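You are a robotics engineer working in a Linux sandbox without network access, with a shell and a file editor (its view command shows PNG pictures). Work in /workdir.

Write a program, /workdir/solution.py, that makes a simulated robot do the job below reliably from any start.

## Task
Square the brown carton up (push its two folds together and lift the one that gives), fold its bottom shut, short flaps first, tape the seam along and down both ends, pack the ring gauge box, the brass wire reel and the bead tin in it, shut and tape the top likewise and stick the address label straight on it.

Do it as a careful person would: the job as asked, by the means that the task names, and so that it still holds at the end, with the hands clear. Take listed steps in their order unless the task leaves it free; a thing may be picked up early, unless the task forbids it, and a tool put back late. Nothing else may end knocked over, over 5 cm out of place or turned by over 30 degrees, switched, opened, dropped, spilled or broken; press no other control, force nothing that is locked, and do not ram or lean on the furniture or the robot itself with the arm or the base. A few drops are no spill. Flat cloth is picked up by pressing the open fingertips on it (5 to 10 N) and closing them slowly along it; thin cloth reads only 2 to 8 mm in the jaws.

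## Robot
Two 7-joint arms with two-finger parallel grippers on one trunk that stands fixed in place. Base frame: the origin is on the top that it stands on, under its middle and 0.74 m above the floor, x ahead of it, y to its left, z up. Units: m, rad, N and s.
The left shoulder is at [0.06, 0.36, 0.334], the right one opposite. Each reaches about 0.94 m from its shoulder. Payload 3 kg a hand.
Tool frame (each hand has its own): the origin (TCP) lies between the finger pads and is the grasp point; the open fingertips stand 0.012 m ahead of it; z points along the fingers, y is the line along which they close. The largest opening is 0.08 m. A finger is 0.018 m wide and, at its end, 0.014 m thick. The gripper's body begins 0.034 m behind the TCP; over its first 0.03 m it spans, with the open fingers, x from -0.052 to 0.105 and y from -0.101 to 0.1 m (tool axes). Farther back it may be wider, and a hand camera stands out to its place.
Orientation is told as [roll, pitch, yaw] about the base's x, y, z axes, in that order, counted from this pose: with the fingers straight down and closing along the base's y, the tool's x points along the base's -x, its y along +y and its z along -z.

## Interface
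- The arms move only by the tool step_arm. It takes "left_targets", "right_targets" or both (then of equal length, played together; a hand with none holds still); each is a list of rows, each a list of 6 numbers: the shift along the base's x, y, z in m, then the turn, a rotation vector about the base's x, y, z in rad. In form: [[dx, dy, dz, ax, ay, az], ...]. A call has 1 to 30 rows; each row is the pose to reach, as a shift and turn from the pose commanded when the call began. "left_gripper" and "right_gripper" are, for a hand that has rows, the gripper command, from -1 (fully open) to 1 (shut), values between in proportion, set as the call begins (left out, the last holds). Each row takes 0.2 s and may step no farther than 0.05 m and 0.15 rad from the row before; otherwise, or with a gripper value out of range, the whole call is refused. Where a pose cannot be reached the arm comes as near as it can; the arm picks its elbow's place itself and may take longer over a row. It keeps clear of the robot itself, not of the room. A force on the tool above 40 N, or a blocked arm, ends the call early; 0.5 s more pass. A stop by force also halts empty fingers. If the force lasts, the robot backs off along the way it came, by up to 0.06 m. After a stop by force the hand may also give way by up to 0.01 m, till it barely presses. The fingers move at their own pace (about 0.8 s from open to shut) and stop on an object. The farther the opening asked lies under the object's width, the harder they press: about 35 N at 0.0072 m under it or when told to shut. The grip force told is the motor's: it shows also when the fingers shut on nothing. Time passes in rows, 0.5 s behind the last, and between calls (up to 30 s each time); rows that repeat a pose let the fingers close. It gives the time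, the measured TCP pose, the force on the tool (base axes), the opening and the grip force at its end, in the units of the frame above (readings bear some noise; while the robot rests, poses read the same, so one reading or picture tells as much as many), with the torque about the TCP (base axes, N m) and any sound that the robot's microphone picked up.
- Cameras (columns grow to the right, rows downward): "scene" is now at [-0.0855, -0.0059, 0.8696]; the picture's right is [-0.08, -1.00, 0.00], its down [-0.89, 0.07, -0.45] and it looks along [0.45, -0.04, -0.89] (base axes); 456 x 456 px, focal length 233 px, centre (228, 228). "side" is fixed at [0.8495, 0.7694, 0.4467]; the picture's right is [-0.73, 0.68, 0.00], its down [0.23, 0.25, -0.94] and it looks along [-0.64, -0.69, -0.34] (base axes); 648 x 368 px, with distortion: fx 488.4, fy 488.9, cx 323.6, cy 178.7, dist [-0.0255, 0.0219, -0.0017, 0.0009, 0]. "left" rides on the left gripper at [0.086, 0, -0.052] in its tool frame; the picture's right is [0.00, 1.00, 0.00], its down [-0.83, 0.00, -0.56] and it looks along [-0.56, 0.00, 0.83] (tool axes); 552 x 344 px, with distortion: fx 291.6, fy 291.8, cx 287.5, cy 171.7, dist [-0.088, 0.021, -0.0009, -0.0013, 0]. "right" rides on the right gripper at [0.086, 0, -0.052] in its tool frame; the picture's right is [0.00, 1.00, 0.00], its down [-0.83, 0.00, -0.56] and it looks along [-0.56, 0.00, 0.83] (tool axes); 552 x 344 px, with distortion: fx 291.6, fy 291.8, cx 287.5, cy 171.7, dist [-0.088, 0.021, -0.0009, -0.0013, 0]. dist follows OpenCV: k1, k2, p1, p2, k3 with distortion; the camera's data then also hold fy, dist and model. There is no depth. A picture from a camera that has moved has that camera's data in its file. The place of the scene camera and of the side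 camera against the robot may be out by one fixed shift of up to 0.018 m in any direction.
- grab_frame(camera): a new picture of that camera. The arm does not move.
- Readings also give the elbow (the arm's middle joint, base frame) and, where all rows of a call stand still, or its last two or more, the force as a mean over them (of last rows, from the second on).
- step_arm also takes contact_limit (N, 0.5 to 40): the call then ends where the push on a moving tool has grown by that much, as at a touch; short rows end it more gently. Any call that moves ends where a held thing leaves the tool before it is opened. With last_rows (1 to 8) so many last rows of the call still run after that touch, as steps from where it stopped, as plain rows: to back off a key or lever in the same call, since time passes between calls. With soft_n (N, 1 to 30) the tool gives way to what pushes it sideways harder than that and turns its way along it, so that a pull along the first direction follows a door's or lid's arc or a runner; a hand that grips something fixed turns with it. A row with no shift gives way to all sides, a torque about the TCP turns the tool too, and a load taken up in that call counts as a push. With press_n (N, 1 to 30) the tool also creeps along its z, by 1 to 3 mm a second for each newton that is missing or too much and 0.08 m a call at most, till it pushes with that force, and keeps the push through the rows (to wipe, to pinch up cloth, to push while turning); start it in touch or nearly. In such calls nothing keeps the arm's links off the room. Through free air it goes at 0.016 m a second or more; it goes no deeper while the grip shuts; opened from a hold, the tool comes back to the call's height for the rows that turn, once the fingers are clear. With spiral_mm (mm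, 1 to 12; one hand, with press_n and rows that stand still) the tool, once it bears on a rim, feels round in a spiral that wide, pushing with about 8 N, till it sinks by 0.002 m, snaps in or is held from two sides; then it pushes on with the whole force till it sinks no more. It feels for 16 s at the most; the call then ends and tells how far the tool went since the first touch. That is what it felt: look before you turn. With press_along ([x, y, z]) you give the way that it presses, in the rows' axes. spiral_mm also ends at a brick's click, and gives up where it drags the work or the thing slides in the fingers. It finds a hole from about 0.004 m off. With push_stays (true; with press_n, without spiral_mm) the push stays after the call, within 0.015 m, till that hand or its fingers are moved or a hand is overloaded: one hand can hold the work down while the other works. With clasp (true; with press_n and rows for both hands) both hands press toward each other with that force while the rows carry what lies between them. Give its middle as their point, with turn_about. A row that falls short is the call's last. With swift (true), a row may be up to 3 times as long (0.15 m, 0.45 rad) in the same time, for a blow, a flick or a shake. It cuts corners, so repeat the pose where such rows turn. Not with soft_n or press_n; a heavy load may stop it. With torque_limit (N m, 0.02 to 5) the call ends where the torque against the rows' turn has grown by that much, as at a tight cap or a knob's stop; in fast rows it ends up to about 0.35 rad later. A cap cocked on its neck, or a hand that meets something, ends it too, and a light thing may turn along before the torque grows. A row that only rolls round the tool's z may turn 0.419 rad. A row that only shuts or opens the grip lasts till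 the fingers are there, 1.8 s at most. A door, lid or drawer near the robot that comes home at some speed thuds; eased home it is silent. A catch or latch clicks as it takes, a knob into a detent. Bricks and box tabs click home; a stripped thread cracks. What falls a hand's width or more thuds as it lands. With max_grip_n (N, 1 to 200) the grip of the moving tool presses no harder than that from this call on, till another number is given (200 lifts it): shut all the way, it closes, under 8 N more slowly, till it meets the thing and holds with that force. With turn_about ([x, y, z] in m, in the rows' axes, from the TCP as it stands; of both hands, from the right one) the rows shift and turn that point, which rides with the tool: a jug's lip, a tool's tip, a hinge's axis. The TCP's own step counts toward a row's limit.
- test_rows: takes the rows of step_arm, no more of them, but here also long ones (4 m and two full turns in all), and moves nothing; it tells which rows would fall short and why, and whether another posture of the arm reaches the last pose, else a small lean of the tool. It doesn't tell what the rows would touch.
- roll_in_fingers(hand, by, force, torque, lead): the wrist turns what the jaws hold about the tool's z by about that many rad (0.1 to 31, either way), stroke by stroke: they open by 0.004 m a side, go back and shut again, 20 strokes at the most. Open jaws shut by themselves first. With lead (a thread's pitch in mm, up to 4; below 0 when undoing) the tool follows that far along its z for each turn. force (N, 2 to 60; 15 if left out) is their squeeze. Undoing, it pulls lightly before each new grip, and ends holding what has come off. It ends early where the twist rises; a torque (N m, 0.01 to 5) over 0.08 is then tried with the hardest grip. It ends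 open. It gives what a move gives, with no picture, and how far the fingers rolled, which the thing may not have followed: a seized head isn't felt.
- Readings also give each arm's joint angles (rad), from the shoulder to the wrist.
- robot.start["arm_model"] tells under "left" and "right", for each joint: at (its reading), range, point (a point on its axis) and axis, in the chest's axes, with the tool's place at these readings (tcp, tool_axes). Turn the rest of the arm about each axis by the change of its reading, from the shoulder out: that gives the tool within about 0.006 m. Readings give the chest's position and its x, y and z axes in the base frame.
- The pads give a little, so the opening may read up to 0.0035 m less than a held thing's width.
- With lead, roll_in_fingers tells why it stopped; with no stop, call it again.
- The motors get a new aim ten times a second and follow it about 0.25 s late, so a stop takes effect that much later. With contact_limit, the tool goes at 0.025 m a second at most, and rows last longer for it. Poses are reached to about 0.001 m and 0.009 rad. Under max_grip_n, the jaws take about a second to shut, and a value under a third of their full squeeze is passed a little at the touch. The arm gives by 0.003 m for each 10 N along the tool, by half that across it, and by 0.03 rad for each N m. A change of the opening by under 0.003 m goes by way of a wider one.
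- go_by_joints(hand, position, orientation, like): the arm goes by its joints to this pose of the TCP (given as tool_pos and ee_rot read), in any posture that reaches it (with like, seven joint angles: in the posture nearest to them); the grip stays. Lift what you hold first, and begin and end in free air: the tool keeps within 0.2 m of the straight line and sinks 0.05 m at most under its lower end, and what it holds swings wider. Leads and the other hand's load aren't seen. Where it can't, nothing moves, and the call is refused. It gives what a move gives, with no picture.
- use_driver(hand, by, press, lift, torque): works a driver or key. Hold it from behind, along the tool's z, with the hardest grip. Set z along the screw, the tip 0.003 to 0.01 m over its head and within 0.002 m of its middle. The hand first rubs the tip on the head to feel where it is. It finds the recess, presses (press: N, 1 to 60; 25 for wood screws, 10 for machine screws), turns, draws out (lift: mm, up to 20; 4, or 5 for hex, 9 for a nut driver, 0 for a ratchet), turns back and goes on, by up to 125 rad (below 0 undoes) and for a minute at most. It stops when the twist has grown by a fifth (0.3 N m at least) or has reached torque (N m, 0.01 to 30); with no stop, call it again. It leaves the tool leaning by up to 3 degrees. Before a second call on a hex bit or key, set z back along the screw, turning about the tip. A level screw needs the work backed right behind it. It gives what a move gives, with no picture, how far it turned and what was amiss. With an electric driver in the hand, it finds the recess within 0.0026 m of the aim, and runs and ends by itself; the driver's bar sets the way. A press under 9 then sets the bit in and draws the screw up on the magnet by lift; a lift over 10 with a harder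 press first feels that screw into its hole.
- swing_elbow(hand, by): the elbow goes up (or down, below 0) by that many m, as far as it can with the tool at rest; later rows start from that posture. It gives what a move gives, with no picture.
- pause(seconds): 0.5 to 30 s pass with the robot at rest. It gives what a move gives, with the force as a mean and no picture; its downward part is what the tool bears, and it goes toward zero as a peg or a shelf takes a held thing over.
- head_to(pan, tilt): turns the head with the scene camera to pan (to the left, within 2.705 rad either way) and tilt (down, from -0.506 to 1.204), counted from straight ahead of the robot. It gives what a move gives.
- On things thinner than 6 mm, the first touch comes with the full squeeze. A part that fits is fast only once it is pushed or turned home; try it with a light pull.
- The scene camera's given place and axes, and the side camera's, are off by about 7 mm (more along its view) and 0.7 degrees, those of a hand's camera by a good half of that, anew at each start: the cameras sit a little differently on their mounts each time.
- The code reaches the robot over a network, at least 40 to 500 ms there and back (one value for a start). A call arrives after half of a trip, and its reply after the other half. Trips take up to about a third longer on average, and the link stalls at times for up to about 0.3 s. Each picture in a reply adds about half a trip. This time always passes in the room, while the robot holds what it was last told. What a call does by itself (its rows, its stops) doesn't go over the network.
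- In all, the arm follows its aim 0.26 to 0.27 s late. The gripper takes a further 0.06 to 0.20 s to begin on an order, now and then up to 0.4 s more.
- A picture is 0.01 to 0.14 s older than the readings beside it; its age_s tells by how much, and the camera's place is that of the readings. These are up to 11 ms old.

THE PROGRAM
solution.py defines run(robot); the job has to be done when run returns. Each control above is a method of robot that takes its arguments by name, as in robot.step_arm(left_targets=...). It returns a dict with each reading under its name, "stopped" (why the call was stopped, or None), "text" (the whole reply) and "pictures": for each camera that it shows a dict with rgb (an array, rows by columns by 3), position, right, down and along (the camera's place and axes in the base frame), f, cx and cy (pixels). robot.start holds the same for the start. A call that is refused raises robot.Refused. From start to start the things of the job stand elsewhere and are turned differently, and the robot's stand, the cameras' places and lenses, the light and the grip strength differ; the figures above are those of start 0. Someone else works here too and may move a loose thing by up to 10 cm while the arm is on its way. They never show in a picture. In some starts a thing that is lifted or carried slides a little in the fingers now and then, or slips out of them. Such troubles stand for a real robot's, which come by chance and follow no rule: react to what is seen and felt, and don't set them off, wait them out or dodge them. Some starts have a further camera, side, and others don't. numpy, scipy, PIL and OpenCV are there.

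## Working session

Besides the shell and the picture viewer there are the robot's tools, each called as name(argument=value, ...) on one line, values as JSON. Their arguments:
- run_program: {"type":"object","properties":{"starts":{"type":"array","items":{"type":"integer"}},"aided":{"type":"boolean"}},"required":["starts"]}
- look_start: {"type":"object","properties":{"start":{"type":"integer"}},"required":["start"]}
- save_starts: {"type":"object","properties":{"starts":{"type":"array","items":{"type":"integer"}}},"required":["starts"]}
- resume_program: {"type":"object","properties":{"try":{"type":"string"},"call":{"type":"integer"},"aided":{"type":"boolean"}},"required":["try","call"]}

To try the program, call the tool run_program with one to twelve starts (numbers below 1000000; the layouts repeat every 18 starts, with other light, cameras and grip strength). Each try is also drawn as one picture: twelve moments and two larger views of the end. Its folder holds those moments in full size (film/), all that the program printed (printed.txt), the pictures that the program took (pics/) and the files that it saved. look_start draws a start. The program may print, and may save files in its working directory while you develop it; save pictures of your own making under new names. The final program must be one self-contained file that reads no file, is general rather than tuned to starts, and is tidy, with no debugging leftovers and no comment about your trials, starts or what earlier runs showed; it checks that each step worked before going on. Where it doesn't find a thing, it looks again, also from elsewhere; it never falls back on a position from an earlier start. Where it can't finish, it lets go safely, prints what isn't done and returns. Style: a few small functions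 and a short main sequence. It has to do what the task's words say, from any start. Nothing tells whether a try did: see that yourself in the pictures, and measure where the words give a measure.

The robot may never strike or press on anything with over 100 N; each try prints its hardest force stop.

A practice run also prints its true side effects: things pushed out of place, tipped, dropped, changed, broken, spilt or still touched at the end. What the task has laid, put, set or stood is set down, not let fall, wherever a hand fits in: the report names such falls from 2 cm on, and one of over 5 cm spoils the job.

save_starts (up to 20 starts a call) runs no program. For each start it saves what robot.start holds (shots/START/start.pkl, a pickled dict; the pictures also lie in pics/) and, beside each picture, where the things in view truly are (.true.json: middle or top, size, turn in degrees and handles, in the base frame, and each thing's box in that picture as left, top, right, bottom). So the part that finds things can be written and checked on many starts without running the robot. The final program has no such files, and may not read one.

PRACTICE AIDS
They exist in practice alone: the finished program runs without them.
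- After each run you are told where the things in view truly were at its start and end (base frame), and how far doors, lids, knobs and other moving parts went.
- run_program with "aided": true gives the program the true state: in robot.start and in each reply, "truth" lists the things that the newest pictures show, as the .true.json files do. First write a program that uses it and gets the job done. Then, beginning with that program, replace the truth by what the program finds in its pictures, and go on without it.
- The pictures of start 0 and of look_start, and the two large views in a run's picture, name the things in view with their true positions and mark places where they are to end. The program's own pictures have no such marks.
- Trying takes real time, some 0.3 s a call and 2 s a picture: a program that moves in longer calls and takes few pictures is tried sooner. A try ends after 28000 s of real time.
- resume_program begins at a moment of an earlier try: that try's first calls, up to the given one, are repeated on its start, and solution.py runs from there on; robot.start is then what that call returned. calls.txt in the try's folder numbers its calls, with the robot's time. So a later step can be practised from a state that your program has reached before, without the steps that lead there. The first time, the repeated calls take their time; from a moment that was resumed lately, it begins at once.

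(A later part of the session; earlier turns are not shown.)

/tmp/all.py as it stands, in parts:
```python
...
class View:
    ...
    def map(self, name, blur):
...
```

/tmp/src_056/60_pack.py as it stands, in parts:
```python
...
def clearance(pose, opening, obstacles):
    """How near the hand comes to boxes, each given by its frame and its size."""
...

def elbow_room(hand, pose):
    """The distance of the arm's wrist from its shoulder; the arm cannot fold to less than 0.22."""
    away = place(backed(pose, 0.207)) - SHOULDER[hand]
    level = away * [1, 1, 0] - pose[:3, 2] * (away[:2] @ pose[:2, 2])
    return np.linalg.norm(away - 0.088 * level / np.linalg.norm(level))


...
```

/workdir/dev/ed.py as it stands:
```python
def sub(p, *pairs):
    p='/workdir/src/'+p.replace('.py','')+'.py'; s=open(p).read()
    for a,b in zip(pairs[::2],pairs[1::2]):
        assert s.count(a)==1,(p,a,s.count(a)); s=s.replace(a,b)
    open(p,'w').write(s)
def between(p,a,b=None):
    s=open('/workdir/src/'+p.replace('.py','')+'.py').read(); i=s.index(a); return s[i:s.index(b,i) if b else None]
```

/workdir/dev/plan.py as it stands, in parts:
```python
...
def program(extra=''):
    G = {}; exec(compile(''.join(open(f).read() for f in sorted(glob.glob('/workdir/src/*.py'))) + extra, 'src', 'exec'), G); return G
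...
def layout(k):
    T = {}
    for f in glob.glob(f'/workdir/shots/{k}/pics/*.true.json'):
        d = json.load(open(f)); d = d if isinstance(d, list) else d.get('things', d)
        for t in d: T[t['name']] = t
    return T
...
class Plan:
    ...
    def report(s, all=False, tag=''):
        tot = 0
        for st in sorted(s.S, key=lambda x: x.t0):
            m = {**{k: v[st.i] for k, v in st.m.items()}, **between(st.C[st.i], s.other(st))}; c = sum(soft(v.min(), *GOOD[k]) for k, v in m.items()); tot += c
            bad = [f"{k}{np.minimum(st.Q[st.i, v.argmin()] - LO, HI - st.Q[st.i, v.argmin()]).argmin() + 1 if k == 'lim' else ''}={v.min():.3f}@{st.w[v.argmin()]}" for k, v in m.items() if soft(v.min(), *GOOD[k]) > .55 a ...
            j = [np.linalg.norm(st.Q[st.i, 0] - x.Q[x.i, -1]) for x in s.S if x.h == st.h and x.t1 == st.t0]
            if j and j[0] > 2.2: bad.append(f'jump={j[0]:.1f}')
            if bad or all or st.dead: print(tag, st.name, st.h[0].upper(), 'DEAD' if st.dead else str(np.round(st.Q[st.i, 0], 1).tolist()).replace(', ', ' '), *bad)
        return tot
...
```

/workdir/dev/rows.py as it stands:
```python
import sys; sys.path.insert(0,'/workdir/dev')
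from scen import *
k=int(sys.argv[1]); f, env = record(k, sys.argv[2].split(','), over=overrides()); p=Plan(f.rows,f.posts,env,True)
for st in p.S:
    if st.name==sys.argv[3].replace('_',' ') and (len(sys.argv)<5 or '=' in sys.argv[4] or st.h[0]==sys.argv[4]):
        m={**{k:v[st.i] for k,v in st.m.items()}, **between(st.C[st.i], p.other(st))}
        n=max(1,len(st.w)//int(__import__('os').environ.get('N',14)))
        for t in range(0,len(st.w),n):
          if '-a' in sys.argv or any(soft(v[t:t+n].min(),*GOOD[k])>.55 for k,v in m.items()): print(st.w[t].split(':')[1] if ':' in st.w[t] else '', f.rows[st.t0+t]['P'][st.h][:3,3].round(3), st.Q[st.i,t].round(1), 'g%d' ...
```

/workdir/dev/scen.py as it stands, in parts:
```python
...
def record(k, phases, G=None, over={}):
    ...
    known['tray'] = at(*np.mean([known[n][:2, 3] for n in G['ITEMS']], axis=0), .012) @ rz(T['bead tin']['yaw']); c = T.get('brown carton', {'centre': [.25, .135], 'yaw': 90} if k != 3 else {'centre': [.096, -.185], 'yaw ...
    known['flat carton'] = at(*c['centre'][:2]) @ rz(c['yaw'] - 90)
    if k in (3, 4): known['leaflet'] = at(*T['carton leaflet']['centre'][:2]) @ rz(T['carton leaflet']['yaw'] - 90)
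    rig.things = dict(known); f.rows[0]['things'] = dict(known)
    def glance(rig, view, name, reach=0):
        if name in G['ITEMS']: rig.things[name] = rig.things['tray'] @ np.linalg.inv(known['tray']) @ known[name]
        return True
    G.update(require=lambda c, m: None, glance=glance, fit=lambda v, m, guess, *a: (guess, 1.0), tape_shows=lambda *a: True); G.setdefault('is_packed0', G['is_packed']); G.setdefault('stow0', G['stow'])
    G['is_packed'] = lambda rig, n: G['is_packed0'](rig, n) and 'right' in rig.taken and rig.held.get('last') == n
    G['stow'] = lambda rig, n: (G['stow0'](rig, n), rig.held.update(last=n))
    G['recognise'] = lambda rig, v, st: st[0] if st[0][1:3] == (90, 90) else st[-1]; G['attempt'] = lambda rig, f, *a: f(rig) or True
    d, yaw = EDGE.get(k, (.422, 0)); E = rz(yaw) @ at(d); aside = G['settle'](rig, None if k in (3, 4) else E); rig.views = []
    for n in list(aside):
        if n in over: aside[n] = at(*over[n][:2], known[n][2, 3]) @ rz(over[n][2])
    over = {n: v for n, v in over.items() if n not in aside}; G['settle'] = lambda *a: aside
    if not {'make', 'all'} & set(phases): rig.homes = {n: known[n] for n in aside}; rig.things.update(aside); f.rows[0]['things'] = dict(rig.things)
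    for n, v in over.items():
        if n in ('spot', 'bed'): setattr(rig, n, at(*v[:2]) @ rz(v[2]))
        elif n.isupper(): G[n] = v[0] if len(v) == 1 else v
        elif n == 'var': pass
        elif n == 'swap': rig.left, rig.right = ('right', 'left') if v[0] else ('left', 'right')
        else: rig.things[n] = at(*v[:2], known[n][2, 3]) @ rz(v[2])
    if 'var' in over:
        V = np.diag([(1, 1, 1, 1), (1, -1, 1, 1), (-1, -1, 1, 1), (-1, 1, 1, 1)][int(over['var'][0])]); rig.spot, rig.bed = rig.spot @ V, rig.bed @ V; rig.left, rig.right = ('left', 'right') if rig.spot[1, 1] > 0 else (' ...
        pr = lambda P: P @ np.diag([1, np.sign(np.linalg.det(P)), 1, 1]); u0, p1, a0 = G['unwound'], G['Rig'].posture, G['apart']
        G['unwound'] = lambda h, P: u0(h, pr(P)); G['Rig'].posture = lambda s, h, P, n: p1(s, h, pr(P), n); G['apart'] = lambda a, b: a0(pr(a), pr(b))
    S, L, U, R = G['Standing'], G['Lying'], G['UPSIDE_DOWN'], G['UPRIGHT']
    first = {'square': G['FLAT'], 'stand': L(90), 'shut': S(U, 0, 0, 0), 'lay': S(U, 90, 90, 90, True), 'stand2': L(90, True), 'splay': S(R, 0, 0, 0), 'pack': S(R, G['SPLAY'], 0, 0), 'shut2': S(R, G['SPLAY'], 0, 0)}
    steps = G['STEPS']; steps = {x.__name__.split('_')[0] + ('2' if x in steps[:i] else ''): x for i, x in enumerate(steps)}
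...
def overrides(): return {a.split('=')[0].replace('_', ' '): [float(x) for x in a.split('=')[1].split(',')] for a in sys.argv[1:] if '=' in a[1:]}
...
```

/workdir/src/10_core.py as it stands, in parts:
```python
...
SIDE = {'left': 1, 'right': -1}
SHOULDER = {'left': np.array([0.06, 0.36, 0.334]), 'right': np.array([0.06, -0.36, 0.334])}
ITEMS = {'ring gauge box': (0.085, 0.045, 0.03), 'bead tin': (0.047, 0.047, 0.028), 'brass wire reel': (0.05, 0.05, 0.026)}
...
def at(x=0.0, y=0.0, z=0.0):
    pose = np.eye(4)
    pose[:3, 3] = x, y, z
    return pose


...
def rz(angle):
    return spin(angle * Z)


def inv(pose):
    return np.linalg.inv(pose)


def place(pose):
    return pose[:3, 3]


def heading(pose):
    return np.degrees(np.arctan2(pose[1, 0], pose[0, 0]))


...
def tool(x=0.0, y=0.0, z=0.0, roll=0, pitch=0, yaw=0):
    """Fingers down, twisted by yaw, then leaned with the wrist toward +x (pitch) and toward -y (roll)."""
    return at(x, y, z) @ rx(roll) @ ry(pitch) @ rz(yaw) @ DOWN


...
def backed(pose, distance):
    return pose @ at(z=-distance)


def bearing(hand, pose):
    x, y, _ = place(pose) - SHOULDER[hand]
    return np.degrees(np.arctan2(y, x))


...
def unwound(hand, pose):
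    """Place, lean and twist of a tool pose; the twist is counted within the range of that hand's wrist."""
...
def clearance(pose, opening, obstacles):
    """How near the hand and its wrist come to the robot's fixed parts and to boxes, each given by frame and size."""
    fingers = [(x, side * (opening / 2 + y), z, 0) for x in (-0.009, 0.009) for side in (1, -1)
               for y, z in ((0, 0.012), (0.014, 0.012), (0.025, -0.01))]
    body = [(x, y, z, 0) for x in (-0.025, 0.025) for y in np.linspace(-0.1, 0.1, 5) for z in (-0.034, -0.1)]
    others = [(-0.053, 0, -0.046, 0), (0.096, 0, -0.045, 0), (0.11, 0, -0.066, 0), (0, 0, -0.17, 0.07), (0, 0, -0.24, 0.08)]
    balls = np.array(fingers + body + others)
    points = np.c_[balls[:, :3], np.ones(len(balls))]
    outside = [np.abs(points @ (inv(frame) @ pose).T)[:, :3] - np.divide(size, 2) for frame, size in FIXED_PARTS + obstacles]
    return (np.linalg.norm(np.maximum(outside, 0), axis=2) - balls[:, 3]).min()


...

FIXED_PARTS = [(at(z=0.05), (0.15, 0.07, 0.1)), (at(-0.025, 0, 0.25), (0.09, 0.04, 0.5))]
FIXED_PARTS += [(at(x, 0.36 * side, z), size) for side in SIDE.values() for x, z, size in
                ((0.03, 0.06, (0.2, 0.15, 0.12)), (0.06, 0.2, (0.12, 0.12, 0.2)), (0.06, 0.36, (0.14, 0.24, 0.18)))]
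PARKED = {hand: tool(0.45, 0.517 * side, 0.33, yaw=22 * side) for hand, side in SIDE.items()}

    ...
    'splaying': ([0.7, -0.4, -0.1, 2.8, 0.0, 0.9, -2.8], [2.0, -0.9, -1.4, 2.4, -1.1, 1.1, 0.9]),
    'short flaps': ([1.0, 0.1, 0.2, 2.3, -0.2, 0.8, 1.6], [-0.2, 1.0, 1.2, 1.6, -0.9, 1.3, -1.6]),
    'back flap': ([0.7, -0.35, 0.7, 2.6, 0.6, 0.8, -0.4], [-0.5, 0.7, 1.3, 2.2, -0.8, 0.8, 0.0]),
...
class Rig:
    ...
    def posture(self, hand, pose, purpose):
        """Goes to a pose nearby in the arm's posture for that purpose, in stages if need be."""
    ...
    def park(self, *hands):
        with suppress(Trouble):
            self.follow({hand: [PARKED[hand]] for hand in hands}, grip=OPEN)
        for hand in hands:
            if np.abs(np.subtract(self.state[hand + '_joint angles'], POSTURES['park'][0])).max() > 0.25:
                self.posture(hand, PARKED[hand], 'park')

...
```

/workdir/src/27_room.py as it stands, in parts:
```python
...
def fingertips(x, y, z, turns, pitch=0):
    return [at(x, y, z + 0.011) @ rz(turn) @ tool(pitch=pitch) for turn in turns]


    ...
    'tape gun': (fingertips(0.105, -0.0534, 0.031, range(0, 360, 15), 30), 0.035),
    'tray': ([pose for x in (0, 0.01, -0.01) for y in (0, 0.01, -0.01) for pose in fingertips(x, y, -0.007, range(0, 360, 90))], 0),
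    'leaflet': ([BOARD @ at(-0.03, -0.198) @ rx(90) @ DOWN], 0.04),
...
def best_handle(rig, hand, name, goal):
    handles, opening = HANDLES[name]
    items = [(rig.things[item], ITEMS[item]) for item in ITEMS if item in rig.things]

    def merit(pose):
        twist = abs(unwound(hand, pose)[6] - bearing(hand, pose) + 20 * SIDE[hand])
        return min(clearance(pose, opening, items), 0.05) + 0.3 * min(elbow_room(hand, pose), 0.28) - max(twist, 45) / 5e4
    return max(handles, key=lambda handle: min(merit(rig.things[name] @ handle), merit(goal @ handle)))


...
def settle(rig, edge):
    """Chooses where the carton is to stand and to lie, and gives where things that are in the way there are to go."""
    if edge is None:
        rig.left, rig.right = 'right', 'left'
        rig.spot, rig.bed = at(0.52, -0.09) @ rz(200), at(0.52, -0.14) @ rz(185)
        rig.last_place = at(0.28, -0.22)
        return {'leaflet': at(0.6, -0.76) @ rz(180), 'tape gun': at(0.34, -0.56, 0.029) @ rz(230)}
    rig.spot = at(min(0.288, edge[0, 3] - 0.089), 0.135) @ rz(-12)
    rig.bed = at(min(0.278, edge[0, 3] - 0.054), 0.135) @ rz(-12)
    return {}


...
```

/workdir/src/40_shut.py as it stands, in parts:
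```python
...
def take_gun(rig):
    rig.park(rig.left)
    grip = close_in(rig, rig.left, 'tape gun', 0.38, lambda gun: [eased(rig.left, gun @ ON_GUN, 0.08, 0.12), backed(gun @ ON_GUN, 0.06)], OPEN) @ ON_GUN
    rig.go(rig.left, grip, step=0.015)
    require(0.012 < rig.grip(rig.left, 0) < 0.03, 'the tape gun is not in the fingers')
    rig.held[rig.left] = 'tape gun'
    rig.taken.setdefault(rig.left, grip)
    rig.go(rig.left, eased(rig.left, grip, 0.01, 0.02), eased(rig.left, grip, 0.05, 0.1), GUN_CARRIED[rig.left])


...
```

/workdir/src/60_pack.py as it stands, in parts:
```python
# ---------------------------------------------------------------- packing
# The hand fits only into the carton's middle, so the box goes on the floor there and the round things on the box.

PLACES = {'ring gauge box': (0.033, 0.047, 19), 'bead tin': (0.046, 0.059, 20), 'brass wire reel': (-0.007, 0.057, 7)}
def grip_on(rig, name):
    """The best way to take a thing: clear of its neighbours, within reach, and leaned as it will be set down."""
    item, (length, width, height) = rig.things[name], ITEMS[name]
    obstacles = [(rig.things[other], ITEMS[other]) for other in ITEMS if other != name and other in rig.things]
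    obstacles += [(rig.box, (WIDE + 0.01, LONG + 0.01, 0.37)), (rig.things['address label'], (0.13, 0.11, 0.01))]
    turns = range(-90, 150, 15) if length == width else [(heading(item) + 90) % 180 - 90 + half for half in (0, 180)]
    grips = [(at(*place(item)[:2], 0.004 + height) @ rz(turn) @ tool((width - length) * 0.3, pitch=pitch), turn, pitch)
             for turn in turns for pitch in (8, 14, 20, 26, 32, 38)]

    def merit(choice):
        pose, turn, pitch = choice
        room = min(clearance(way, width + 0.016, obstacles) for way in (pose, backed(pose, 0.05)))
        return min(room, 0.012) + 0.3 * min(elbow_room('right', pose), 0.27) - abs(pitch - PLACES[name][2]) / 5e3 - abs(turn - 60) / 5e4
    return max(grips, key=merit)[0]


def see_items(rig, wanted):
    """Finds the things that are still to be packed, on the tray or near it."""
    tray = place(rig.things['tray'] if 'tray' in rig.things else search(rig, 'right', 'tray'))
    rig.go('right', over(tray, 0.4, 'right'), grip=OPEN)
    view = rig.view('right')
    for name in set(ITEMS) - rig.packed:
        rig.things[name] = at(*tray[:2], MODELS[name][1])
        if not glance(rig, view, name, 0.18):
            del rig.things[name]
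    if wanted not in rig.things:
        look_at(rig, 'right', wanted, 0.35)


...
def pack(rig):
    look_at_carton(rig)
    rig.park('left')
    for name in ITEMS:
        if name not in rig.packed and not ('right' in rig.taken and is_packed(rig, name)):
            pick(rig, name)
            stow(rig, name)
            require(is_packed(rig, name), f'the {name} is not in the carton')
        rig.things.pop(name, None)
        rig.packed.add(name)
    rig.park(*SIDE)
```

```bash
cd /workdir/dev; python scen.py 3,4 pack | cut -c1-250;  N=150 python rows.py 3 pack park r | cut -c1-150 | head -40
```

```text
3 park R [-0.4 -0.4 0.1 2.5 0.0 1.0 -0.0] lim7=-1.257@pick:pick+10 sv=0.019@pick:pick+5 err=-0.014@pick:pick+12 pole=-0.013@pick:pick+10 env=-0.046@stow:stow+1125 arms=0.032@pick:pick+10 cross=-0.011@pick:pick+10
3 park L [-0.4 -0.4 0.0 2.5 0.0 1.0 -0.0] arms=0.032@pick:pick+10 cross=-0.011@pick:pick+10
3 park R [-0.4 -0.4 0.0 2.5 0.0 1.0 -0.0] jump=3.4
3 total 89.1
4 park R [-0.4 -0.4 0.1 2.5 0.0 1.0 -0.0] pole=-0.001@pick:pick+12 env=-0.046@stow:stow+1125 arms=0.043@pick:pick+10 cross=-0.027@pick:pick+10
4 park L [-0.4 -0.4 0.0 2.5 0.0 1.0 -0.0] arms=0.043@pick:pick+10 cross=-0.027@pick:pick+10
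4 total 21.2
pick+9 [0.06 0.13 0.07] [0.8 0.5 0.7 2.4 0.2 0.4 1.3] g2 pole=-0.01
pick+10 [0.04 0.13 0.03] [0.9 0.6 0.6 2.4 0.1 0.3 1.3] g2 pole=-0.01
stow+1124 [ 0.49 -0.1   0.1 ] [ 0.2  0.4  0.3  2.1 -0.   0.9  0.2] g6 env=-0.02
stow+1124 [ 0.49 -0.1   0.07] [ 0.2  0.5  0.3  2.1 -0.1  0.9  0.2] g6 env=-0.05
stow+1126 [ 0.49 -0.1   0.05] [ 0.2  0.5  0.3  2.1 -0.1  0.8  0.2] g6 env=-0.05
pick+5 [0.12 0.16 0.24] [ 0.   0.2  1.3  2.3  0.7  0.8 -2.3] g1 sv=0.05 cross=0.01
pick+5 [0.11 0.16 0.24] [-0.1  0.1  1.4  2.4  0.7  0.7 -2.5] g1 sv=0.03 cross=0.01
pick+5 [0.1  0.16 0.24] [-0.1  0.1  1.5  2.4  0.7  0.7 -2.8] g1 sv=0.02 cross=0.01
pick+5 [0.09 0.15 0.23] [-0.3  0.1  1.7  2.4  0.7  0.6 -2.9] g1 sv=0.03 cross=0.02
pick+5 [0.08 0.15 0.23] [-0.3  0.2  1.8  2.5  0.6  0.5 -3.1] g1 sv=0.04
pick+5 [0.07 0.15 0.23] [-0.3  0.2  1.8  2.5  0.5  0.5 -3.2] g1 sv=0.04 cross=0.02
pick+5 [0.06 0.15 0.23] [-0.3  0.2  1.8  2.5  0.4  0.4 -3.4] g1 sv=0.05 cross=0.01
pick+5 [0.06 0.15 0.23] [-0.3  0.2  1.8  2.6  0.4  0.3 -3.5] g1 lim=0.08 sv=0.05 cross=0.01
pick+5 [0.05 0.15 0.23] [-0.3  0.2  1.8  2.6  0.3  0.3 -3.6] g1 lim=-0.05 sv=0.05
pick+5 [0.04 0.14 0.23] [-0.3  0.2  1.9  2.6  0.2  0.2 -3.8] g1 lim=-0.17 sv=0.04
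pick+5 [0.03 0.15 0.19] [ 0.2  0.2  1.4  2.6  0.3  0.1 -4. ] g1 lim=-0.30 sv=0.04 pole=0.00
pick+5 [0.03 0.17 0.13] [ 0.8  0.4  0.8  2.5  0.1 -0.  -3.9] g1 lim=-0.21 pole=0.00
pick+9 [0.02 0.2  0.07] [ 1.1  0.6  0.5  2.4  0.1 -0.1 -3.9] g2 lim=-0.21 pole=-0.00 cross=0.02
pick+10 [0.01 0.21 0.03] [ 1.2  0.7  0.4  2.3  0.1 -0.2 -3.9] g2 lim=-0.21 pole=-0.00 arms=0.04 cross=0.01
pick+12 [0.02 0.2  0.07] [ 1.1  0.6  0.5  2.4  0.1 -0.1 -3.9] g2 lim=-0.20 pole=-0.00
pick+12 [0.03 0.18 0.14] [ 0.8  0.4  0.8  2.5  0.1 -0.  -3.8] g1 lim=-0.21 pole=-0.00
pick+12 [0.03 0.16 0.2 ] [ 0.2  0.2  1.4  2.6  0.3  0.2 -4. ] g1 lim=-0.32 sv=0.03 err=-0.01 pole=-0.01
stow+1123 [0.04 0.14 0.24] [-0.5  0.2  2.1  2.6  0.2  0.3 -3.8] g1 lim=-0.12 sv=0.05
stow+1123 [0.06 0.13 0.24] [-0.7  0.2  2.2  2.6  0.2  0.3 -3.6] g1 lim=0.08
stow+1124 [ 0.48 -0.1   0.12] [-1.9 -0.5  2.4  2.2  0.5  1.1 -0.2] g6 env=0.00
stow+1124 [ 0.48 -0.1   0.08] [-1.9 -0.6  2.4  2.1  0.6  1.  -0.2] g6 env=-0.03
stow+1126 [ 0.48 -0.1   0.06] [-1.9 -0.6  2.5  2.1  0.6  1.  -0.3] g6 env=-0.03
pick+5 [0.19 0.17 0.25] [-1.7 -0.3  2.8  2.   0.8  1.3 -1.4] g1 lim=0.10
pick+5 [0.19 0.17 0.25] [-1.7 -0.2  2.8  2.   0.8  1.3 -1.7] g1 lim=0.08
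pick+5 [0.18 0.17 0.25] [-1.7 -0.2  2.8  2.1  0.8  1.2 -1.9] g1 lim=0.06
pick+5 [0.18 0.17 0.24] [-1.7 -0.2  2.8  2.1  0.8  1.2 -2.1] g1 lim=0.05
pick+5 [0.17 0.17 0.24] [-1.6 -0.2  2.8  2.1  0.8  1.1 -2.3] g1 lim=0.03
pick+5 [0.17 0.17 0.24] [-1.6 -0.1  2.8  2.2  0.8  1.1 -2.5] g1 lim=0.01
pick+5 [0.16 0.17 0.24] [-1.6 -0.1  2.9  2.2  0.7  1.  -2.7] g1 lim=-0.00
pick+5 [0.16 0.16 0.24] [-1.6 -0.1  2.9  2.2  0.7  1.  -2.9] g1 lim=-0.02 cross=0.02
pick+5 [0.15 0.16 0.24] [-1.6 -0.1  2.9  2.3  0.7  0.9 -3.1] g1 lim=-0.03 cross=0.02
pick+5 [0.15 0.16 0.23] [-1.6 -0.1  2.9  2.3  0.7  0.9 -3.3] g1 lim=-0.05
pick+5 [0.14 0.16 0.23] [-1.6 -0.1  2.9  2.3  0.7  0.8 -3.5] g1 lim=-0.06
pick+5 [0.14 0.16 0.23] [-1.6 -0.   2.9  2.3  0.6  0.8 -3.7] g1 lim=-0.19
pick+5 [0.13 0.16 0.23] [-1.6 -0.   2.9  2.4  0.6  0.7 -3.9] g1 lim=-0.39 arms=0.05 cross=0.01
```

```bash
cd /workdir/dev; python - <<'E'
from ed import *
s=open('/workdir/src/60_pack.py').read()
s=s.replace("'right' in rig.taken","rig.right in rig.taken").replace("rig.park('left')","rig.park(rig.left)").replace("'right'","rig.right")
open('/workdir/src/60_pack.py','w').write(s)
sub('60_pack', "    turns = range(-90, 150, 15) if length == width else [(heading(item) + 90) % 180 - 90 + half for half in (0, 180)]\n",
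"    best = -60 * SIDE[rig.right]\n    turns = range(best - 150, best + 151, 15) if length == width else [(heading(item) - best) % 180 + best - half for half in (0, 180)]\n",
"abs(turn - 60)", "abs(turn - best)")
s=open('scen.py').read().replace("'right' in rig.taken","rig.right in rig.taken"); open('scen.py','w').write(s)
E
python scen.py 0,11,13,3,4 pack | cut -c1-250;  N=100 python rows.py 3 pack park l | cut -c1-150 | head -20
```

```text
0 park R [-0.4 -0.4 0.1 2.5 0.0 1.0 -0.0] sv=0.038@pick:pick+9 err=-0.005@pick:pick+9 env=-0.046@stow:stow+1126
0 total 11.2
11 park R [-0.4 -0.4 0.1 2.5 0.0 1.0 -0.0] lim4=0.042@pick:pick+12 sv=0.009@pick:pick+12 err=-0.030@pick:pick+12 env=-0.046@stow:stow+1126
11 total 66.3
13 park R [-0.4 -0.4 0.1 2.5 0.0 1.0 -0.0] env=-0.046@stow:stow+1126
13 total 9.4
3 park L [-0.4 -0.4 0.1 2.5 0.0 1.0 -0.0] lim4=0.056@pick:pick+12 sv=0.011@see_items:see_+3 err=-0.019@park:park+308 own=-0.006@pick:pick+10 pole=-0.009@pick:pick+10 env=-0.046@stow:stow+1126
3 park L [-0.4 -0.4 0.0 2.5 0.0 1.0 -0.0] jump=3.2
3 total 38.5
4 park L [-0.4 -0.4 0.1 2.5 0.0 1.0 -0.0] lim4=-0.076@pick:pick+12 sv=0.022@pick:pick+9 err=-0.017@pick:pick+12 own=-0.024@pick:pick+10 pole=-0.029@pick:pick+10 env=-0.046@stow:stow+1126
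4 total 37.0
pick+5 [0.1  0.11 0.16] [ 0.3 -0.5  0.8  2.9  1.   1.2  0.4] g1 lim=0.08
pick+5 [0.09 0.13 0.1 ] [ 0.3 -0.2  0.9  3.   1.   0.9  0.2] g1 lim=0.06
pick+10 [0.05 0.13 0.04] [0.3 0.2 1.  3.  1.1 0.5 0.2] g2 lim=0.06 pole=-0.01
pick+10 [0.04 0.13 0.03] [0.3 0.3 1.  3.  1.1 0.4 0.2] g2 lim=0.06 own=0.02 pole=-0.01
pick+12 [0.07 0.12 0.1 ] [ 0.3 -0.2  1.   3.   1.1  1.   0.3] g1 lim=0.06 own=0.02
stow+1125 [ 0.49 -0.1   0.12] [ 0.2  0.7  0.6  1.7 -0.2  1.   1.2] g6 env=0.00
stow+1125 [ 0.49 -0.1   0.07] [ 0.2  0.8  0.6  1.7 -0.2  0.9  1.2] g6 env=-0.03
stow+1126 [ 0.49 -0.1   0.05] [ 0.2  0.9  0.6  1.7 -0.2  0.9  1.2] g6 env=-0.05
stow+1129 [ 0.49 -0.1   0.08] [ 0.2  0.8  0.6  1.7 -0.2  0.9  1.2] g6 env=-0.01
pick+5 [0.04 0.17 0.1 ] [ 0.2 -0.6  1.5  2.9  0.9  1.3 -0.3] g1 lim=0.09 own=0.01
pick+10 [0.02 0.21 0.04] [-0.  -0.5  1.9  3.   1.1  1.1 -0.3] g2 lim=0.08 own=-0.01
pick+10 [0.01 0.21 0.03] [-0.1 -0.5  2.   3.   1.2  1.1 -0.4] g2 lim=0.08 own=-0.01
pick+12 [0.03 0.18 0.1 ] [ 0.3 -0.5  1.4  3.   0.9  1.2 -0.2] g2 lim=0.09
stow+1124 [ 0.3  -0.01  0.24] [-0.7 -0.2  1.6  2.3  0.3  1.2  0.5] g6 sv=0.03
stow+1125 [ 0.48 -0.1   0.12] [-1.6 -0.9  2.2  1.7  1.   1.3  0.6] g6 env=0.00
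stow+1125 [ 0.48 -0.1   0.08] [-1.7 -0.9  2.3  1.7  1.   1.3  0.6] g6 env=-0.03
stow+1127 [ 0.48 -0.1   0.06] [-1.7 -1.   2.3  1.7  1.   1.2  0.5] g6 env=-0.03
see_+3 [0.33 0.1  0.26] [-1.3  0.1  1.9  2.3  0.3  1.5  0.6] g6 sv=0.01 err=-0.01
pick+5 [0.11 0.16 0.09] [-1.   0.1  2.3  2.9 -0.1  1.   0. ] g1 lim=0.09
pick+10 [0.1  0.2  0.04] [-1.  -0.2  2.4  3.   0.2  0.7 -0.2] g1 lim=0.06 own=0.01
```

```bash
cd /workdir/dev; cat > t1.py <<'E'
from scen import *
G=program(); at,rz,tool=G['at'],G['rz'],G['tool']
for k in (3,4,5):
    T=layout(k); I={n:at(*T[n]['centre'])@rz(T[n]['yaw']) for n in G['ITEMS']}; print(k,{n:(T[n]['centre'][:2],T[n]['yaw']) for n in I}, T['address label']['centre'],T['address label']['yaw'])
    if k==5: break
    left=dict(I)
    for n,(l,w,h) in G['ITEMS'].items():
        del left[n]; obs=[(left[o],G['ITEMS'][o]) for o in left]; out=[]
        for turn in (range(-180,180,15) if l==w else [T[n]['yaw']+a for a in (0,180)]):
            for pitch in (0,8,14,20,26,32,38):
                P=at(*I[n][:2,3],.004+h)@rz(turn)@tool((w-l)*.3,pitch=pitch)
                out.append((round(min(G['clearance'](x,w+.016,[]) for x in (P,G['backed'](P,.05))),3),round(G['clearance'](P,w+.016,obs),3),turn,pitch,round(G['elbow_room']('left',P),2)))
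        print(' ',n,[tuple(float(x) for x in o) for o in sorted([o for o in out if o[1]>.003],reverse=True)[:7]])
E
python t1.py
```

```text
3 {'ring gauge box': ([0.057, 0.128], 179.0), 'bead tin': ([0.015, 0.214], 179.0), 'brass wire reel': ([0.101, 0.212], 179.0)} [0.27, 0.08, 0.075] -90.0
  ring gauge box []
  bead tin [(0.014, 0.008, -60.0, 32.0, 0.19), (0.013, 0.009, -60.0, 26.0, 0.17), (0.013, 0.007, -60.0, 38.0, 0.21), (0.006, 0.006, -60.0, 20.0, 0.15), (0.006, 0.006, -120.0, 20.0, 0.16), (0.004, 0.013, -120.0, 26.0, 0.18), (-0.004, 0.007, -75.0, 26.0, 0.17)]
  brass wire reel [(0.032, 0.032, -60.0, 38.0, 0.23), (0.03, 0.03, -45.0, 38.0, 0.22), (0.03, 0.03, -45.0, 32.0, 0.2), (0.027, 0.027, -75.0, 38.0, 0.23), (0.026, 0.026, -45.0, 26.0, 0.18), (0.023, 0.023, -60.0, 32.0, 0.2), (0.022, 0.022, -30.0, 38.0, 0.21)]
4 {'ring gauge box': ([0.086, 0.197], 1.0), 'bead tin': ([0.132, 0.113], 1.0), 'brass wire reel': ([0.046, 0.11], 1.0)} [0.25, 0.057, 0.075] -105.0
  ring gauge box []
  bead tin [(0.063, 0.04, 15.0, 38.0, 0.24), (0.063, 0.04, 15.0, 32.0, 0.22), (0.062, 0.041, 15.0, 26.0, 0.21), (0.054, 0.047, 0.0, 32.0, 0.25), (0.054, 0.046, 0.0, 38.0, 0.26), (0.054, 0.041, 15.0, 20.0, 0.21), (0.051, 0.028, 30.0, 32.0, 0.21)]
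  brass wire reel [(0.014, 0.014, -75.0, 0.0, 0.19), (0.014, 0.014, -90.0, 0.0, 0.19), (0.014, 0.014, -105.0, 0.0, 0.19), (0.014, 0.014, -120.0, 0.0, 0.19), (0.014, 0.014, -135.0, 0.0, 0.19), (0.012, 0.012, 45.0, 8.0, 0.18), (0.008, 0.008, 120.0, 8.0, 0.18)]
5 {'ring gauge box': ([0.315, 0.031], 31.0), 'bead tin': ([0.396, -0.02], 31.0), 'brass wire reel': ([0.322, -0.064], 31.0)} [0.16, -0.09, 0.075] 104.0
```

```bash
cd /workdir/dev; sed -i "s/    left=dict(I)/    c={3:(.058,.173),4:(.09,.15)}[k]; I={n:at(.12-c[0],.16-c[1])@P for n,P in I.items()}; left=dict(I)/; s/obs=\[(left\[o\],G\['ITEMS'\]\[o\]) for o in left\]/obs=[(left[o],G['ITEMS'][o]) for o in left]+[(at(*T['address label']['centre'])@rz(T['address label']['yaw']-90)@at(-.005,0,-.03),(.125,.118,.07))]/; s/if o\[1\]>.003\],reverse=True)\[:7\]/if o[1]>-.003],key=lambda o:-min(o[:2]))[:6]/" t1.py; python t1.py | grep -v "^[345]"
```

```text
  ring gauge box [(0.023, 0.017, 359.0, 26.0, 0.22), (0.027, 0.017, 359.0, 32.0, 0.23), (0.018, 0.016, 359.0, 20.0, 0.21), (0.031, 0.015, 359.0, 38.0, 0.25), (0.014, 0.015, 179.0, 14.0, 0.19), (0.014, 0.014, 359.0, 14.0, 0.2)]
  bead tin [(0.015, 0.015, -120.0, 20.0, 0.16), (0.015, 0.015, -45.0, 26.0, 0.18), (0.019, 0.015, -45.0, 32.0, 0.2), (0.023, 0.013, -45.0, 38.0, 0.22), (0.011, 0.012, -105.0, 20.0, 0.16), (0.018, 0.011, -60.0, 20.0, 0.16)]
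  brass wire reel [(0.029, 0.029, -30.0, 14.0, 0.17), (0.047, 0.029, -15.0, 20.0, 0.18), (0.027, 0.027, -75.0, 26.0, 0.22), (0.047, 0.027, -30.0, 20.0, 0.19), (0.053, 0.026, -30.0, 26.0, 0.21), (0.049, 0.026, -15.0, 26.0, 0.2)]
  ring gauge box [(0.0, 0.0, 1.0, 26.0, 0.15), (0.0, 0.0, 1.0, 32.0, 0.16), (0.0, 0.0, 1.0, 38.0, 0.18)]
  bead tin [(0.019, 0.019, 165.0, 14.0, 0.18), (0.013, 0.013, -180.0, 32.0, 0.19), (0.023, 0.011, -180.0, 26.0, 0.19), (0.011, 0.017, 165.0, 20.0, 0.18), (0.017, 0.01, 150.0, 8.0, 0.18), (0.027, 0.01, 165.0, 8.0, 0.19)]
  brass wire reel [(0.029, 0.029, -150.0, 0.0, 0.18), (0.029, 0.029, 30.0, 0.0, 0.18), (0.035, 0.028, -135.0, 0.0, 0.18), (0.035, 0.028, -75.0, 0.0, 0.18), (0.034, 0.027, -105.0, 0.0, 0.18), (0.026, 0.026, 105.0, 0.0, 0.18)]
```

```bash
cd /workdir/dev; python - <<'E'
from ed import *
s=open('/workdir/src/60_pack.py').read()
s=s.replace("rig.park(rig.left)","rig.park('left')").replace("rig.right","'right'")
open('/workdir/src/60_pack.py','w').write(s)
sub('60_pack', between('60_pack', "    best = -60", "    grips = "), "    turns = range(0, 360, 15) if length == width else [heading(item), heading(item) + 180]\n",
 between('60_pack', "    grips = ", "\n\ndef see_items"), """    grips = [(at(*place(item)[:2], 0.004 + height) @ rz(turn) @ tool((width - length) * 0.3, pitch=pitch), pitch)
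             for turn in turns for pitch in (8, 14, 20, 26, 32, 38)]

    def merit(choice):
        pose, pitch = choice
        room = min(clearance(way, width + 0.016, obstacles) for way in (pose, backed(pose, 0.05)))
        return min(room, 0.012) + ease('right', pose) - abs(pitch - PLACES[name][2]) / 5e3
    return max(grips, key=merit)[0]
""")
sub('10_core', between('10_core', "def elbow_room", "\n\n# -------"), '''def ease(hand, pose):
    """How well a pose suits the arm: it cannot fold its wrist to within 0.22 of its shoulder, nor twist it all round."""
    away = place(backed(pose, 0.207)) - SHOULDER[hand]
    level = away * [1, 1, 0] - pose[:3, 2] * (away[:2] @ pose[:2, 2])
    twist = abs(unwound(hand, pose)[6] - bearing(hand, backed(pose, 0.2)) + 20 * SIDE[hand])
    return 0.3 * min(np.linalg.norm(away - 0.088 * level / np.linalg.norm(level)), 0.27) - twist / 5e4 - max(twist - 120, 0) / 1e3
''',
"to boxes, each given by frame and size.", "to boxes, each given by frame, size and rounding.",
"""    outside = [np.abs(points @ (inv(frame) @ pose).T)[:, :3] - np.divide(size, 2) for frame, size in FIXED_PARTS + obstacles]
    return (np.linalg.norm(np.maximum(outside, 0), axis=2) - balls[:, 3]).min()
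""", """    return min((np.linalg.norm(np.maximum(np.abs(points @ (inv(frame) @ pose).T)[:, :3] - np.divide(size, 2), 0), axis=1)
                - balls[:, 3] - rounding).min() for frame, size, rounding in FIXED_PARTS + obstacles)
""",
between('10_core', "FIXED_PARTS = [", "PARKED ="), """FIXED_PARTS = [(at(z=0.04), (0.08, 0, 0.05), 0.035), (at(-0.025, 0, 0.25), (0.05, 0, 0.5), 0.022)]
FIXED_PARTS += [(at(x, 0.36 * side, z), size, 0.068) for side in SIDE.values() for x, z, size in
                ((0.02, 0.03, (0.08, 0, 0.06)), (0.06, 0.2, (0, 0, 0.3)), (0.06, 0.334, (0, 0.11, 0)))]
""")
sub('60_pack', "[(rig.things[other], ITEMS[other]) for", "[(rig.things[other], ITEMS[other], 0) for", "0.37)), (rig.things['address label'], (0.13, 0.11, 0.01))]", "0.37), 0), (rig.things['address label'], (0.13, 0.11, 0.01), 0)]")
sub('27_room', "[(rig.things[item], ITEMS[item]) for", "[(rig.things[item], ITEMS[item], 0) for", between('27_room', "        twist = abs(", "    return max(handles"), "        return min(clearance(pose, opening, items), 0.05) + ease(hand, pose)\n",
"'tape gun': at(0.34, -0.56, 0.029) @ rz(230)}", "'tape gun': at(0.34, -0.56, 0.029) @ rz(230), 'tray': at(0.115, 0.145, 0.012)}",
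"for pose in fingertips(x, y, -0.007, range(0, 360, 90))], 0)", "for pitch in (0, 20)\n              for pose in fingertips(x, y, -0.007, range(0, 360, 45), pitch)], 0)")
s=open('scen.py').read().replace("rig.right in rig.taken","'right' in rig.taken"); open('scen.py','w').write(s)
E
python scen.py 0,1,2,6,7,8,11,12,13,3,4 pack | cut -c1-250 | grep -v total | sed 's/env=-0.046@stow:stow+[0-9]*//; s/\[.*\]//'
```

```text
0 park R  sv=0.036@pick:pick+9 err=-0.005@pick:pick+9 
1 park R  
2 park R  
6 park R  
7 park R  lim4=0.096@pick:pick+10 
8 park R  
11 park R  lim4=0.042@pick:pick+12 sv=0.033@pick:pick+9 err=-0.064@pick:pick+10 
11 park R  jump=3.2
12 park R  
13 park R  
3 park R   cross=-0.009@pick:pick+10
3 park L  cross=-0.009@pick:pick+10
4 park R   cross=-0.009@pick:pick+10
4 park L  cross=-0.009@pick:pick+10
```

```bash
cd /workdir/dev; N=120 python rows.py 11 pack park r | grep -v stow | cut -c1-150 | head -12; N=120 python rows.py 3 pack park r | grep -v stow | cut -c1-150 | head; python - <<'E'
from scen import *
for k in (11,3,4):
    G=program(); g0=G['grip_on']
    def g(rig,n):
        P=g0(rig,n); print(k,n,G['unwound']('right',P).round(2), round(G['ease']('right',P),4)); return P
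    G['grip_on']=g; import io,contextlib
    b=io.StringIO()
    with contextlib.redirect_stdout(b): record(k,['pack'],G)
    print('\n'.join(b.getvalue().split('\n')[::2]))
E
```

```text
pick+5 [ 0.25 -0.21  0.16] [-0.  -0.4  0.4  2.9  0.7  1.1  0.4] g2 lim=0.08
pick+5 [ 0.24 -0.23  0.1 ] [-0.  -0.1  0.4  3.   0.8  0.9  0.3] g2 lim=0.05
pick+10 [ 0.2  -0.2   0.04] [0.  0.1 0.5 3.  1.  0.6 0.1] g2 lim=0.05
pick+10 [ 0.19 -0.2   0.03] [0.  0.2 0.5 3.  1.1 0.6 0.1] g2 lim=0.05
pick+12 [ 0.22 -0.2   0.1 ] [ 0.  -0.2  0.5  3.   0.9  0.9  0.3] g2 lim=0.04
pick+12 [ 0.24 -0.19  0.17] [ 0.  -0.4  0.4  3.   0.8  1.2  0.4] g2 lim=0.09
pick+10 [ 0.21 -0.1   0.05] [ 0.1  0.3  0.9  2.8 -0.9  0.6 -0. ] g1 err=-0.01
pick+12 [ 0.21 -0.09  0.1 ] [-0.  -0.1  1.2  2.8 -0.2  0.6 -0.5] g3 sv=0.04
pick+5 [ 0.3  -0.13  0.14] [-0.3 -0.3  1.2  2.8  0.3  0.8 -0.5] g3 sv=0.04
pick+9 [ 0.29 -0.15  0.07] [-0.7 -0.   1.5  2.8 -0.1  0.5 -0.2] g3 sv=0.03 err=-0.06
pick+12 [ 0.29 -0.15  0.07] [-0.6  0.3  1.2  2.8 -0.7  0.6  0.2] g3 sv=0.03
pick+9 [0.13 0.2  0.07] [0.7 0.7 0.6 2.  0.4 0.8 1. ] g1 cross=0.01
pick+10 [0.11 0.2  0.04] [0.8 0.7 0.6 2.  0.4 0.7 1. ] g1 cross=-0.00
pick+10 [0.1  0.2  0.03] [0.8 0.8 0.6 2.  0.4 0.7 1. ] g2 cross=-0.01
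pick+10 [0.1  0.2  0.03] [0.8 0.8 0.6 2.  0.4 0.7 1. ] g2 cross=-0.01
pick+12 [0.13 0.2  0.07] [0.7 0.7 0.6 2.  0.4 0.8 1. ] g1 cross=0.01
11 ring gauge box [  0.19  -0.2    0.03  20.14  32.23  -0.   -32.  ] 0.0613
11 bead tin [  0.21  -0.11   0.03 -19.32  -5.18   0.   105.  ] 0.0806
11 brass wire reel [  0.28  -0.16   0.03 -12.12   7.     0.    60.  ] 0.0809

3 ring gauge box [ 0.1   0.2   0.03 -0.   38.    0.    0.  ] 0.0791
3 bead tin [  0.16   0.12   0.03  -5.18 -19.32   0.   165.  ] 0.0798
3 brass wire reel [ 0.07  0.12  0.03 -5.66  5.66  0.   45.  ] 0.0798

4 ring gauge box [ 0.1   0.2   0.03  0.   38.   -0.    0.  ] 0.0791
4 bead tin [  0.16   0.12   0.03  -5.18 -19.32   0.   165.  ] 0.0798
4 brass wire reel [ 0.07  0.12  0.03 -5.66  5.66  0.   45.  ] 0.0798
```

```bash
cd /workdir/dev; python - <<'E'
from ed import *
sub('60_pack', """    view = rig.view('right')
    for name in set""", """    rig.posture('right', rig.pose('right'), 'picking')
    view = rig.view('right')
    for name in set""")
sub('10_core', "    'short flaps':", "    'picking': ([0, 0, 0, 2, 0, 1, 0], [0, 0, 0, 2, 0, 1, 0]),\n    'short flaps':")
s=open('scen.py').read().replace("    for n in list(aside):\n", "    if 'tray' in aside: aside['tray'] = at(*aside['tray'][:3, 3]) @ rz(G['heading'](known['tray']))\n    for n in list(aside):\n"); open('scen.py','w').write(s)
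E
F='s/env=-0.046@stow:stow+[0-9]*//; s/\[.*\] //'
python scen.py 0,1,2,6,7,8,11,12,16,13 pack -o -w | cut -c1-250 | grep -v total | sed "$F" | grep -E "=|right"; python scen.py 3,4 pack -o -w | cut -c1-250 | grep -v total | sed "$F" | grep -E "=|right"; grep picking ../src/10_core.py;  python scen.py 3,4 make,put | cut -c1-250 | grep -v total | sed "$F"
```

```text
picking right [0.3, -0.2, 0.1, 2.4, 0.3, 1.7, 0.3]
0 picking R env=-0.035@stow:stow+1128
0 picking R env=-0.030@stow:stow+1128
1 picking R env=-0.035@stow:stow+1128
1 picking R env=-0.030@stow:stow+1128
2 picking R env=-0.035@stow:stow+1128
2 picking R env=-0.030@stow:stow+1128
6 picking R env=-0.035@stow:stow+1128
6 picking R env=-0.030@stow:stow+1128
7 picking R env=-0.035@stow:stow+1128
7 picking R env=-0.030@stow:stow+1128
8 picking R env=-0.035@stow:stow+1128
8 picking R env=-0.030@stow:stow+1128
11 picking R lim4=0.034@pick:pick+12 
11 picking R env=-0.035@stow:stow+1128
11 picking R env=-0.030@stow:stow+1128
12 picking R env=-0.035@stow:stow+1128
12 picking R env=-0.030@stow:stow+1128
16 picking R env=-0.035@stow:stow+1128
16 picking R env=-0.030@stow:stow+1128
13 picking R env=-0.035@stow:stow+1128
13 picking R env=-0.030@stow:stow+1128
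picking right [1.1, 0.4, -0.2, 1.8, 0.8, 1.7, 0.7]
3 park L cross=-0.004@pick:pick+10
3 picking R pole=-0.002@pick:pick+10 
3 picking R pole=-0.019@pick:pick+5 env=-0.035@stow:stow+1128 cross=-0.004@pick:pick+10
3 picking R env=-0.030@stow:stow+1128
4 park L cross=-0.011@pick:pick+10
4 picking R  cross=-0.011@pick:pick+10
4 picking R env=-0.035@stow:stow+1128
4 picking R env=-0.030@stow:stow+1128
    'picking': ([0.3, -0.2, 0.1, 2.4, 0.3, 1.7, 0.3], [1.1, 0.4, -0.2, 1.8, 0.8, 1.7, 0.7]),
3 park R env=-0.054@slide:slid+18
3 park R lim4=-0.034@park:park+310 arms=0.010@slide:slid+14 cross=-0.022@slide:slid+14
3 park L arms=0.010@slide:slid+14 cross=-0.022@slide:slid+14
3 park R lim4=-0.050@park:park+310 arms=0.010@slide:slid+24 cross=-0.022@slide:slid+23
3 park L arms=0.010@slide:slid+24 cross=-0.022@slide:slid+23
4 park R env=-0.053@slide:slid+18
4 park R lim4=0.095@park:park+310
4 park R lim4=0.066@park:park+310
```

```bash
cd /workdir/dev; sed -i "s/and not (k == 'env' and st.w\[v.argmin()\].startswith('fold_short') and v.min() > 0)\]/and not (k == 'env' and (st.w[v.argmin()].startswith('fold_short') and v.min() > 0 or st.w[v.argmin()].startswith('stow')))]/; s/if j and j\[0\] > 2.2: bad/if j and j[0] > 2.2 and st.name != 'park': bad/" plan.py; cat > t2.py <<'E'
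from scen import *
for k in map(int,sys.argv[1].split(',')):
    G=program(); g0=G['best_handle']
    def g(rig,hand,n,goal):
        P=g0(rig,hand,n,goal); items=[(rig.things[i],G['ITEMS'][i],0) for i in G['ITEMS']]
        for Q in (rig.things[n]@P, goal@P): print(k,n,G['unwound'](hand,Q).round(2), round(G['ease'](hand,Q),3), round(G['clearance'](Q,G['HANDLES'][n][1],[]),3), round(G['clearance'](Q,G['HANDLES'][n][1],items),3))
        return P
    G['best_handle']=g; record(k,sys.argv[2].split(','),G,overrides())
E
python t2.py 3,4 make,square;  N=100 python rows.py 3 make park r | cut -c1-150 | head -20
```

```text
3 leaflet [  0.53  -0.06   0.16 -90.    -0.     0.   126.  ] 0.08 0.359 0.348
3 leaflet [  0.62  -0.56   0.16 -90.    -0.     0.   126.  ] 0.079 0.405 0.405
3 tape gun [  0.17  -0.57   0.07  27.19  12.68  -0.   -65.  ] 0.08 0.108 0.108
3 tape gun [  0.23  -0.61   0.07  12.68  27.19  -0.   -25.  ] 0.081 0.18 0.18
3 tray [  0.06   0.18   0.02  -0.35 -20.     0.   179.  ] 0.08 0.007 0.005
3 tray [  0.12   0.14   0.02  -0.35 -20.     0.   179.  ] 0.08 0.024 0.003
3 flat carton [  0.14  -0.14   0.02   0.    -0.     0.   -90.  ] 0.081 0.043 0.043
3 flat carton [  0.56  -0.1    0.02   0.    -0.     0.   -85.  ] 0.081 0.387 0.387
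4 leaflet [  0.5   -0.04   0.16 -89.12 -12.53   0.   134.  ] 0.08 0.291 0.265
4 leaflet [  0.62  -0.56   0.16 -90.    -0.     0.   126.  ] 0.079 0.405 0.405
4 tape gun [  0.19  -0.54   0.07  22.29  20.07  -0.   -48.  ] 0.074 0.089 0.089
4 tape gun [ 0.23 -0.61  0.07 -2.61 29.89  0.    5.  ] 0.08 0.148 0.148
4 tray [ 0.1   0.15  0.02  0.   -0.    0.   91.  ] 0.081 0.029 0.005
4 tray [ 0.12  0.16  0.02  0.   -0.    0.   91.  ] 0.081 0.033 0.01
4 flat carton [   0.13   -0.14    0.02    0.     -0.      0.   -103.  ] 0.081 0.044 0.044
4 flat carton [  0.56  -0.1    0.02   0.    -0.     0.   -85.  ] 0.081 0.387 0.345
slid+18 [ 0.54 -0.12  0.16] [ 0.4  1.   0.6  1.4 -1.3  2.4 -1.1] g5 env=0.01
slid+18 [ 0.55 -0.15  0.16] [ 0.3  1.   0.6  1.5 -1.3  2.3 -1. ] g5 env=-0.02
slid+18 [ 0.55 -0.18  0.16] [ 0.2  1.   0.6  1.6 -1.3  2.3 -1. ] g5 env=-0.03
slid+18 [ 0.56 -0.21  0.16] [ 0.2  0.9  0.6  1.7 -1.3  2.2 -1. ] g5 env=-0.03
slid+18 [ 0.56 -0.24  0.16] [ 0.1  0.9  0.6  1.7 -1.3  2.2 -1. ] g5 env=-0.03
slid+18 [ 0.57 -0.27  0.16] [ 0.1  0.9  0.6  1.8 -1.3  2.2 -1. ] g5 env=-0.05
slid+18 [ 0.57 -0.3   0.16] [ 0.   0.8  0.6  1.8 -1.4  2.1 -1. ] g5 env=-0.05
slid+18 [ 0.58 -0.33  0.16] [-0.   0.8  0.5  1.9 -1.4  2.1 -1. ] g5 env=-0.05
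slid+18 [ 0.58 -0.36  0.16] [-0.1  0.8  0.5  1.9 -1.4  2.  -1.1] g5 env=-0.05
slid+18 [ 0.59 -0.39  0.16] [-0.1  0.7  0.5  2.  -1.5  2.  -1.1] g5 env=-0.05
slid+18 [ 0.59 -0.41  0.16] [-0.1  0.7  0.5  2.  -1.5  2.  -1.1] g5 env=-0.05
slid+18 [ 0.6  -0.44  0.16] [-0.2  0.7  0.5  2.  -1.5  1.9 -1.1] g5 env=-0.05
slid+18 [ 0.6  -0.47  0.16] [-0.2  0.7  0.4  2.  -1.6  1.9 -1.1] g5 env=-0.04
slid+18 [ 0.61 -0.5   0.16] [-0.2  0.7  0.4  2.  -1.6  1.8 -1.1] g5 env=-0.04
slid+18 [ 0.61 -0.53  0.16] [-0.3  0.7  0.4  2.  -1.7  1.8 -1.1] g5 env=-0.04
slid+18 [ 0.62 -0.56  0.16] [-0.3  0.7  0.4  2.  -1.7  1.8 -1.1] g5 env=-0.04
slid+19 [ 0.62 -0.56  0.16] [-0.3  0.7  0.4  2.  -1.7  1.8 -1.1] g5 env=-0.04
slid+24 [ 0.62 -0.52  0.16] [-0.3  0.7  0.4  2.  -1.7  1.8 -1.1] g5 env=-0.04
slid+24 [ 0.62 -0.52  0.19] [-0.3  0.6  0.4  2.  -1.6  1.8 -1.2] g5 env=-0.02
slid+24 [ 0.62 -0.52  0.22] [-0.3  0.6  0.4  2.  -1.6  1.8 -1.2] g5 env=-0.02
```

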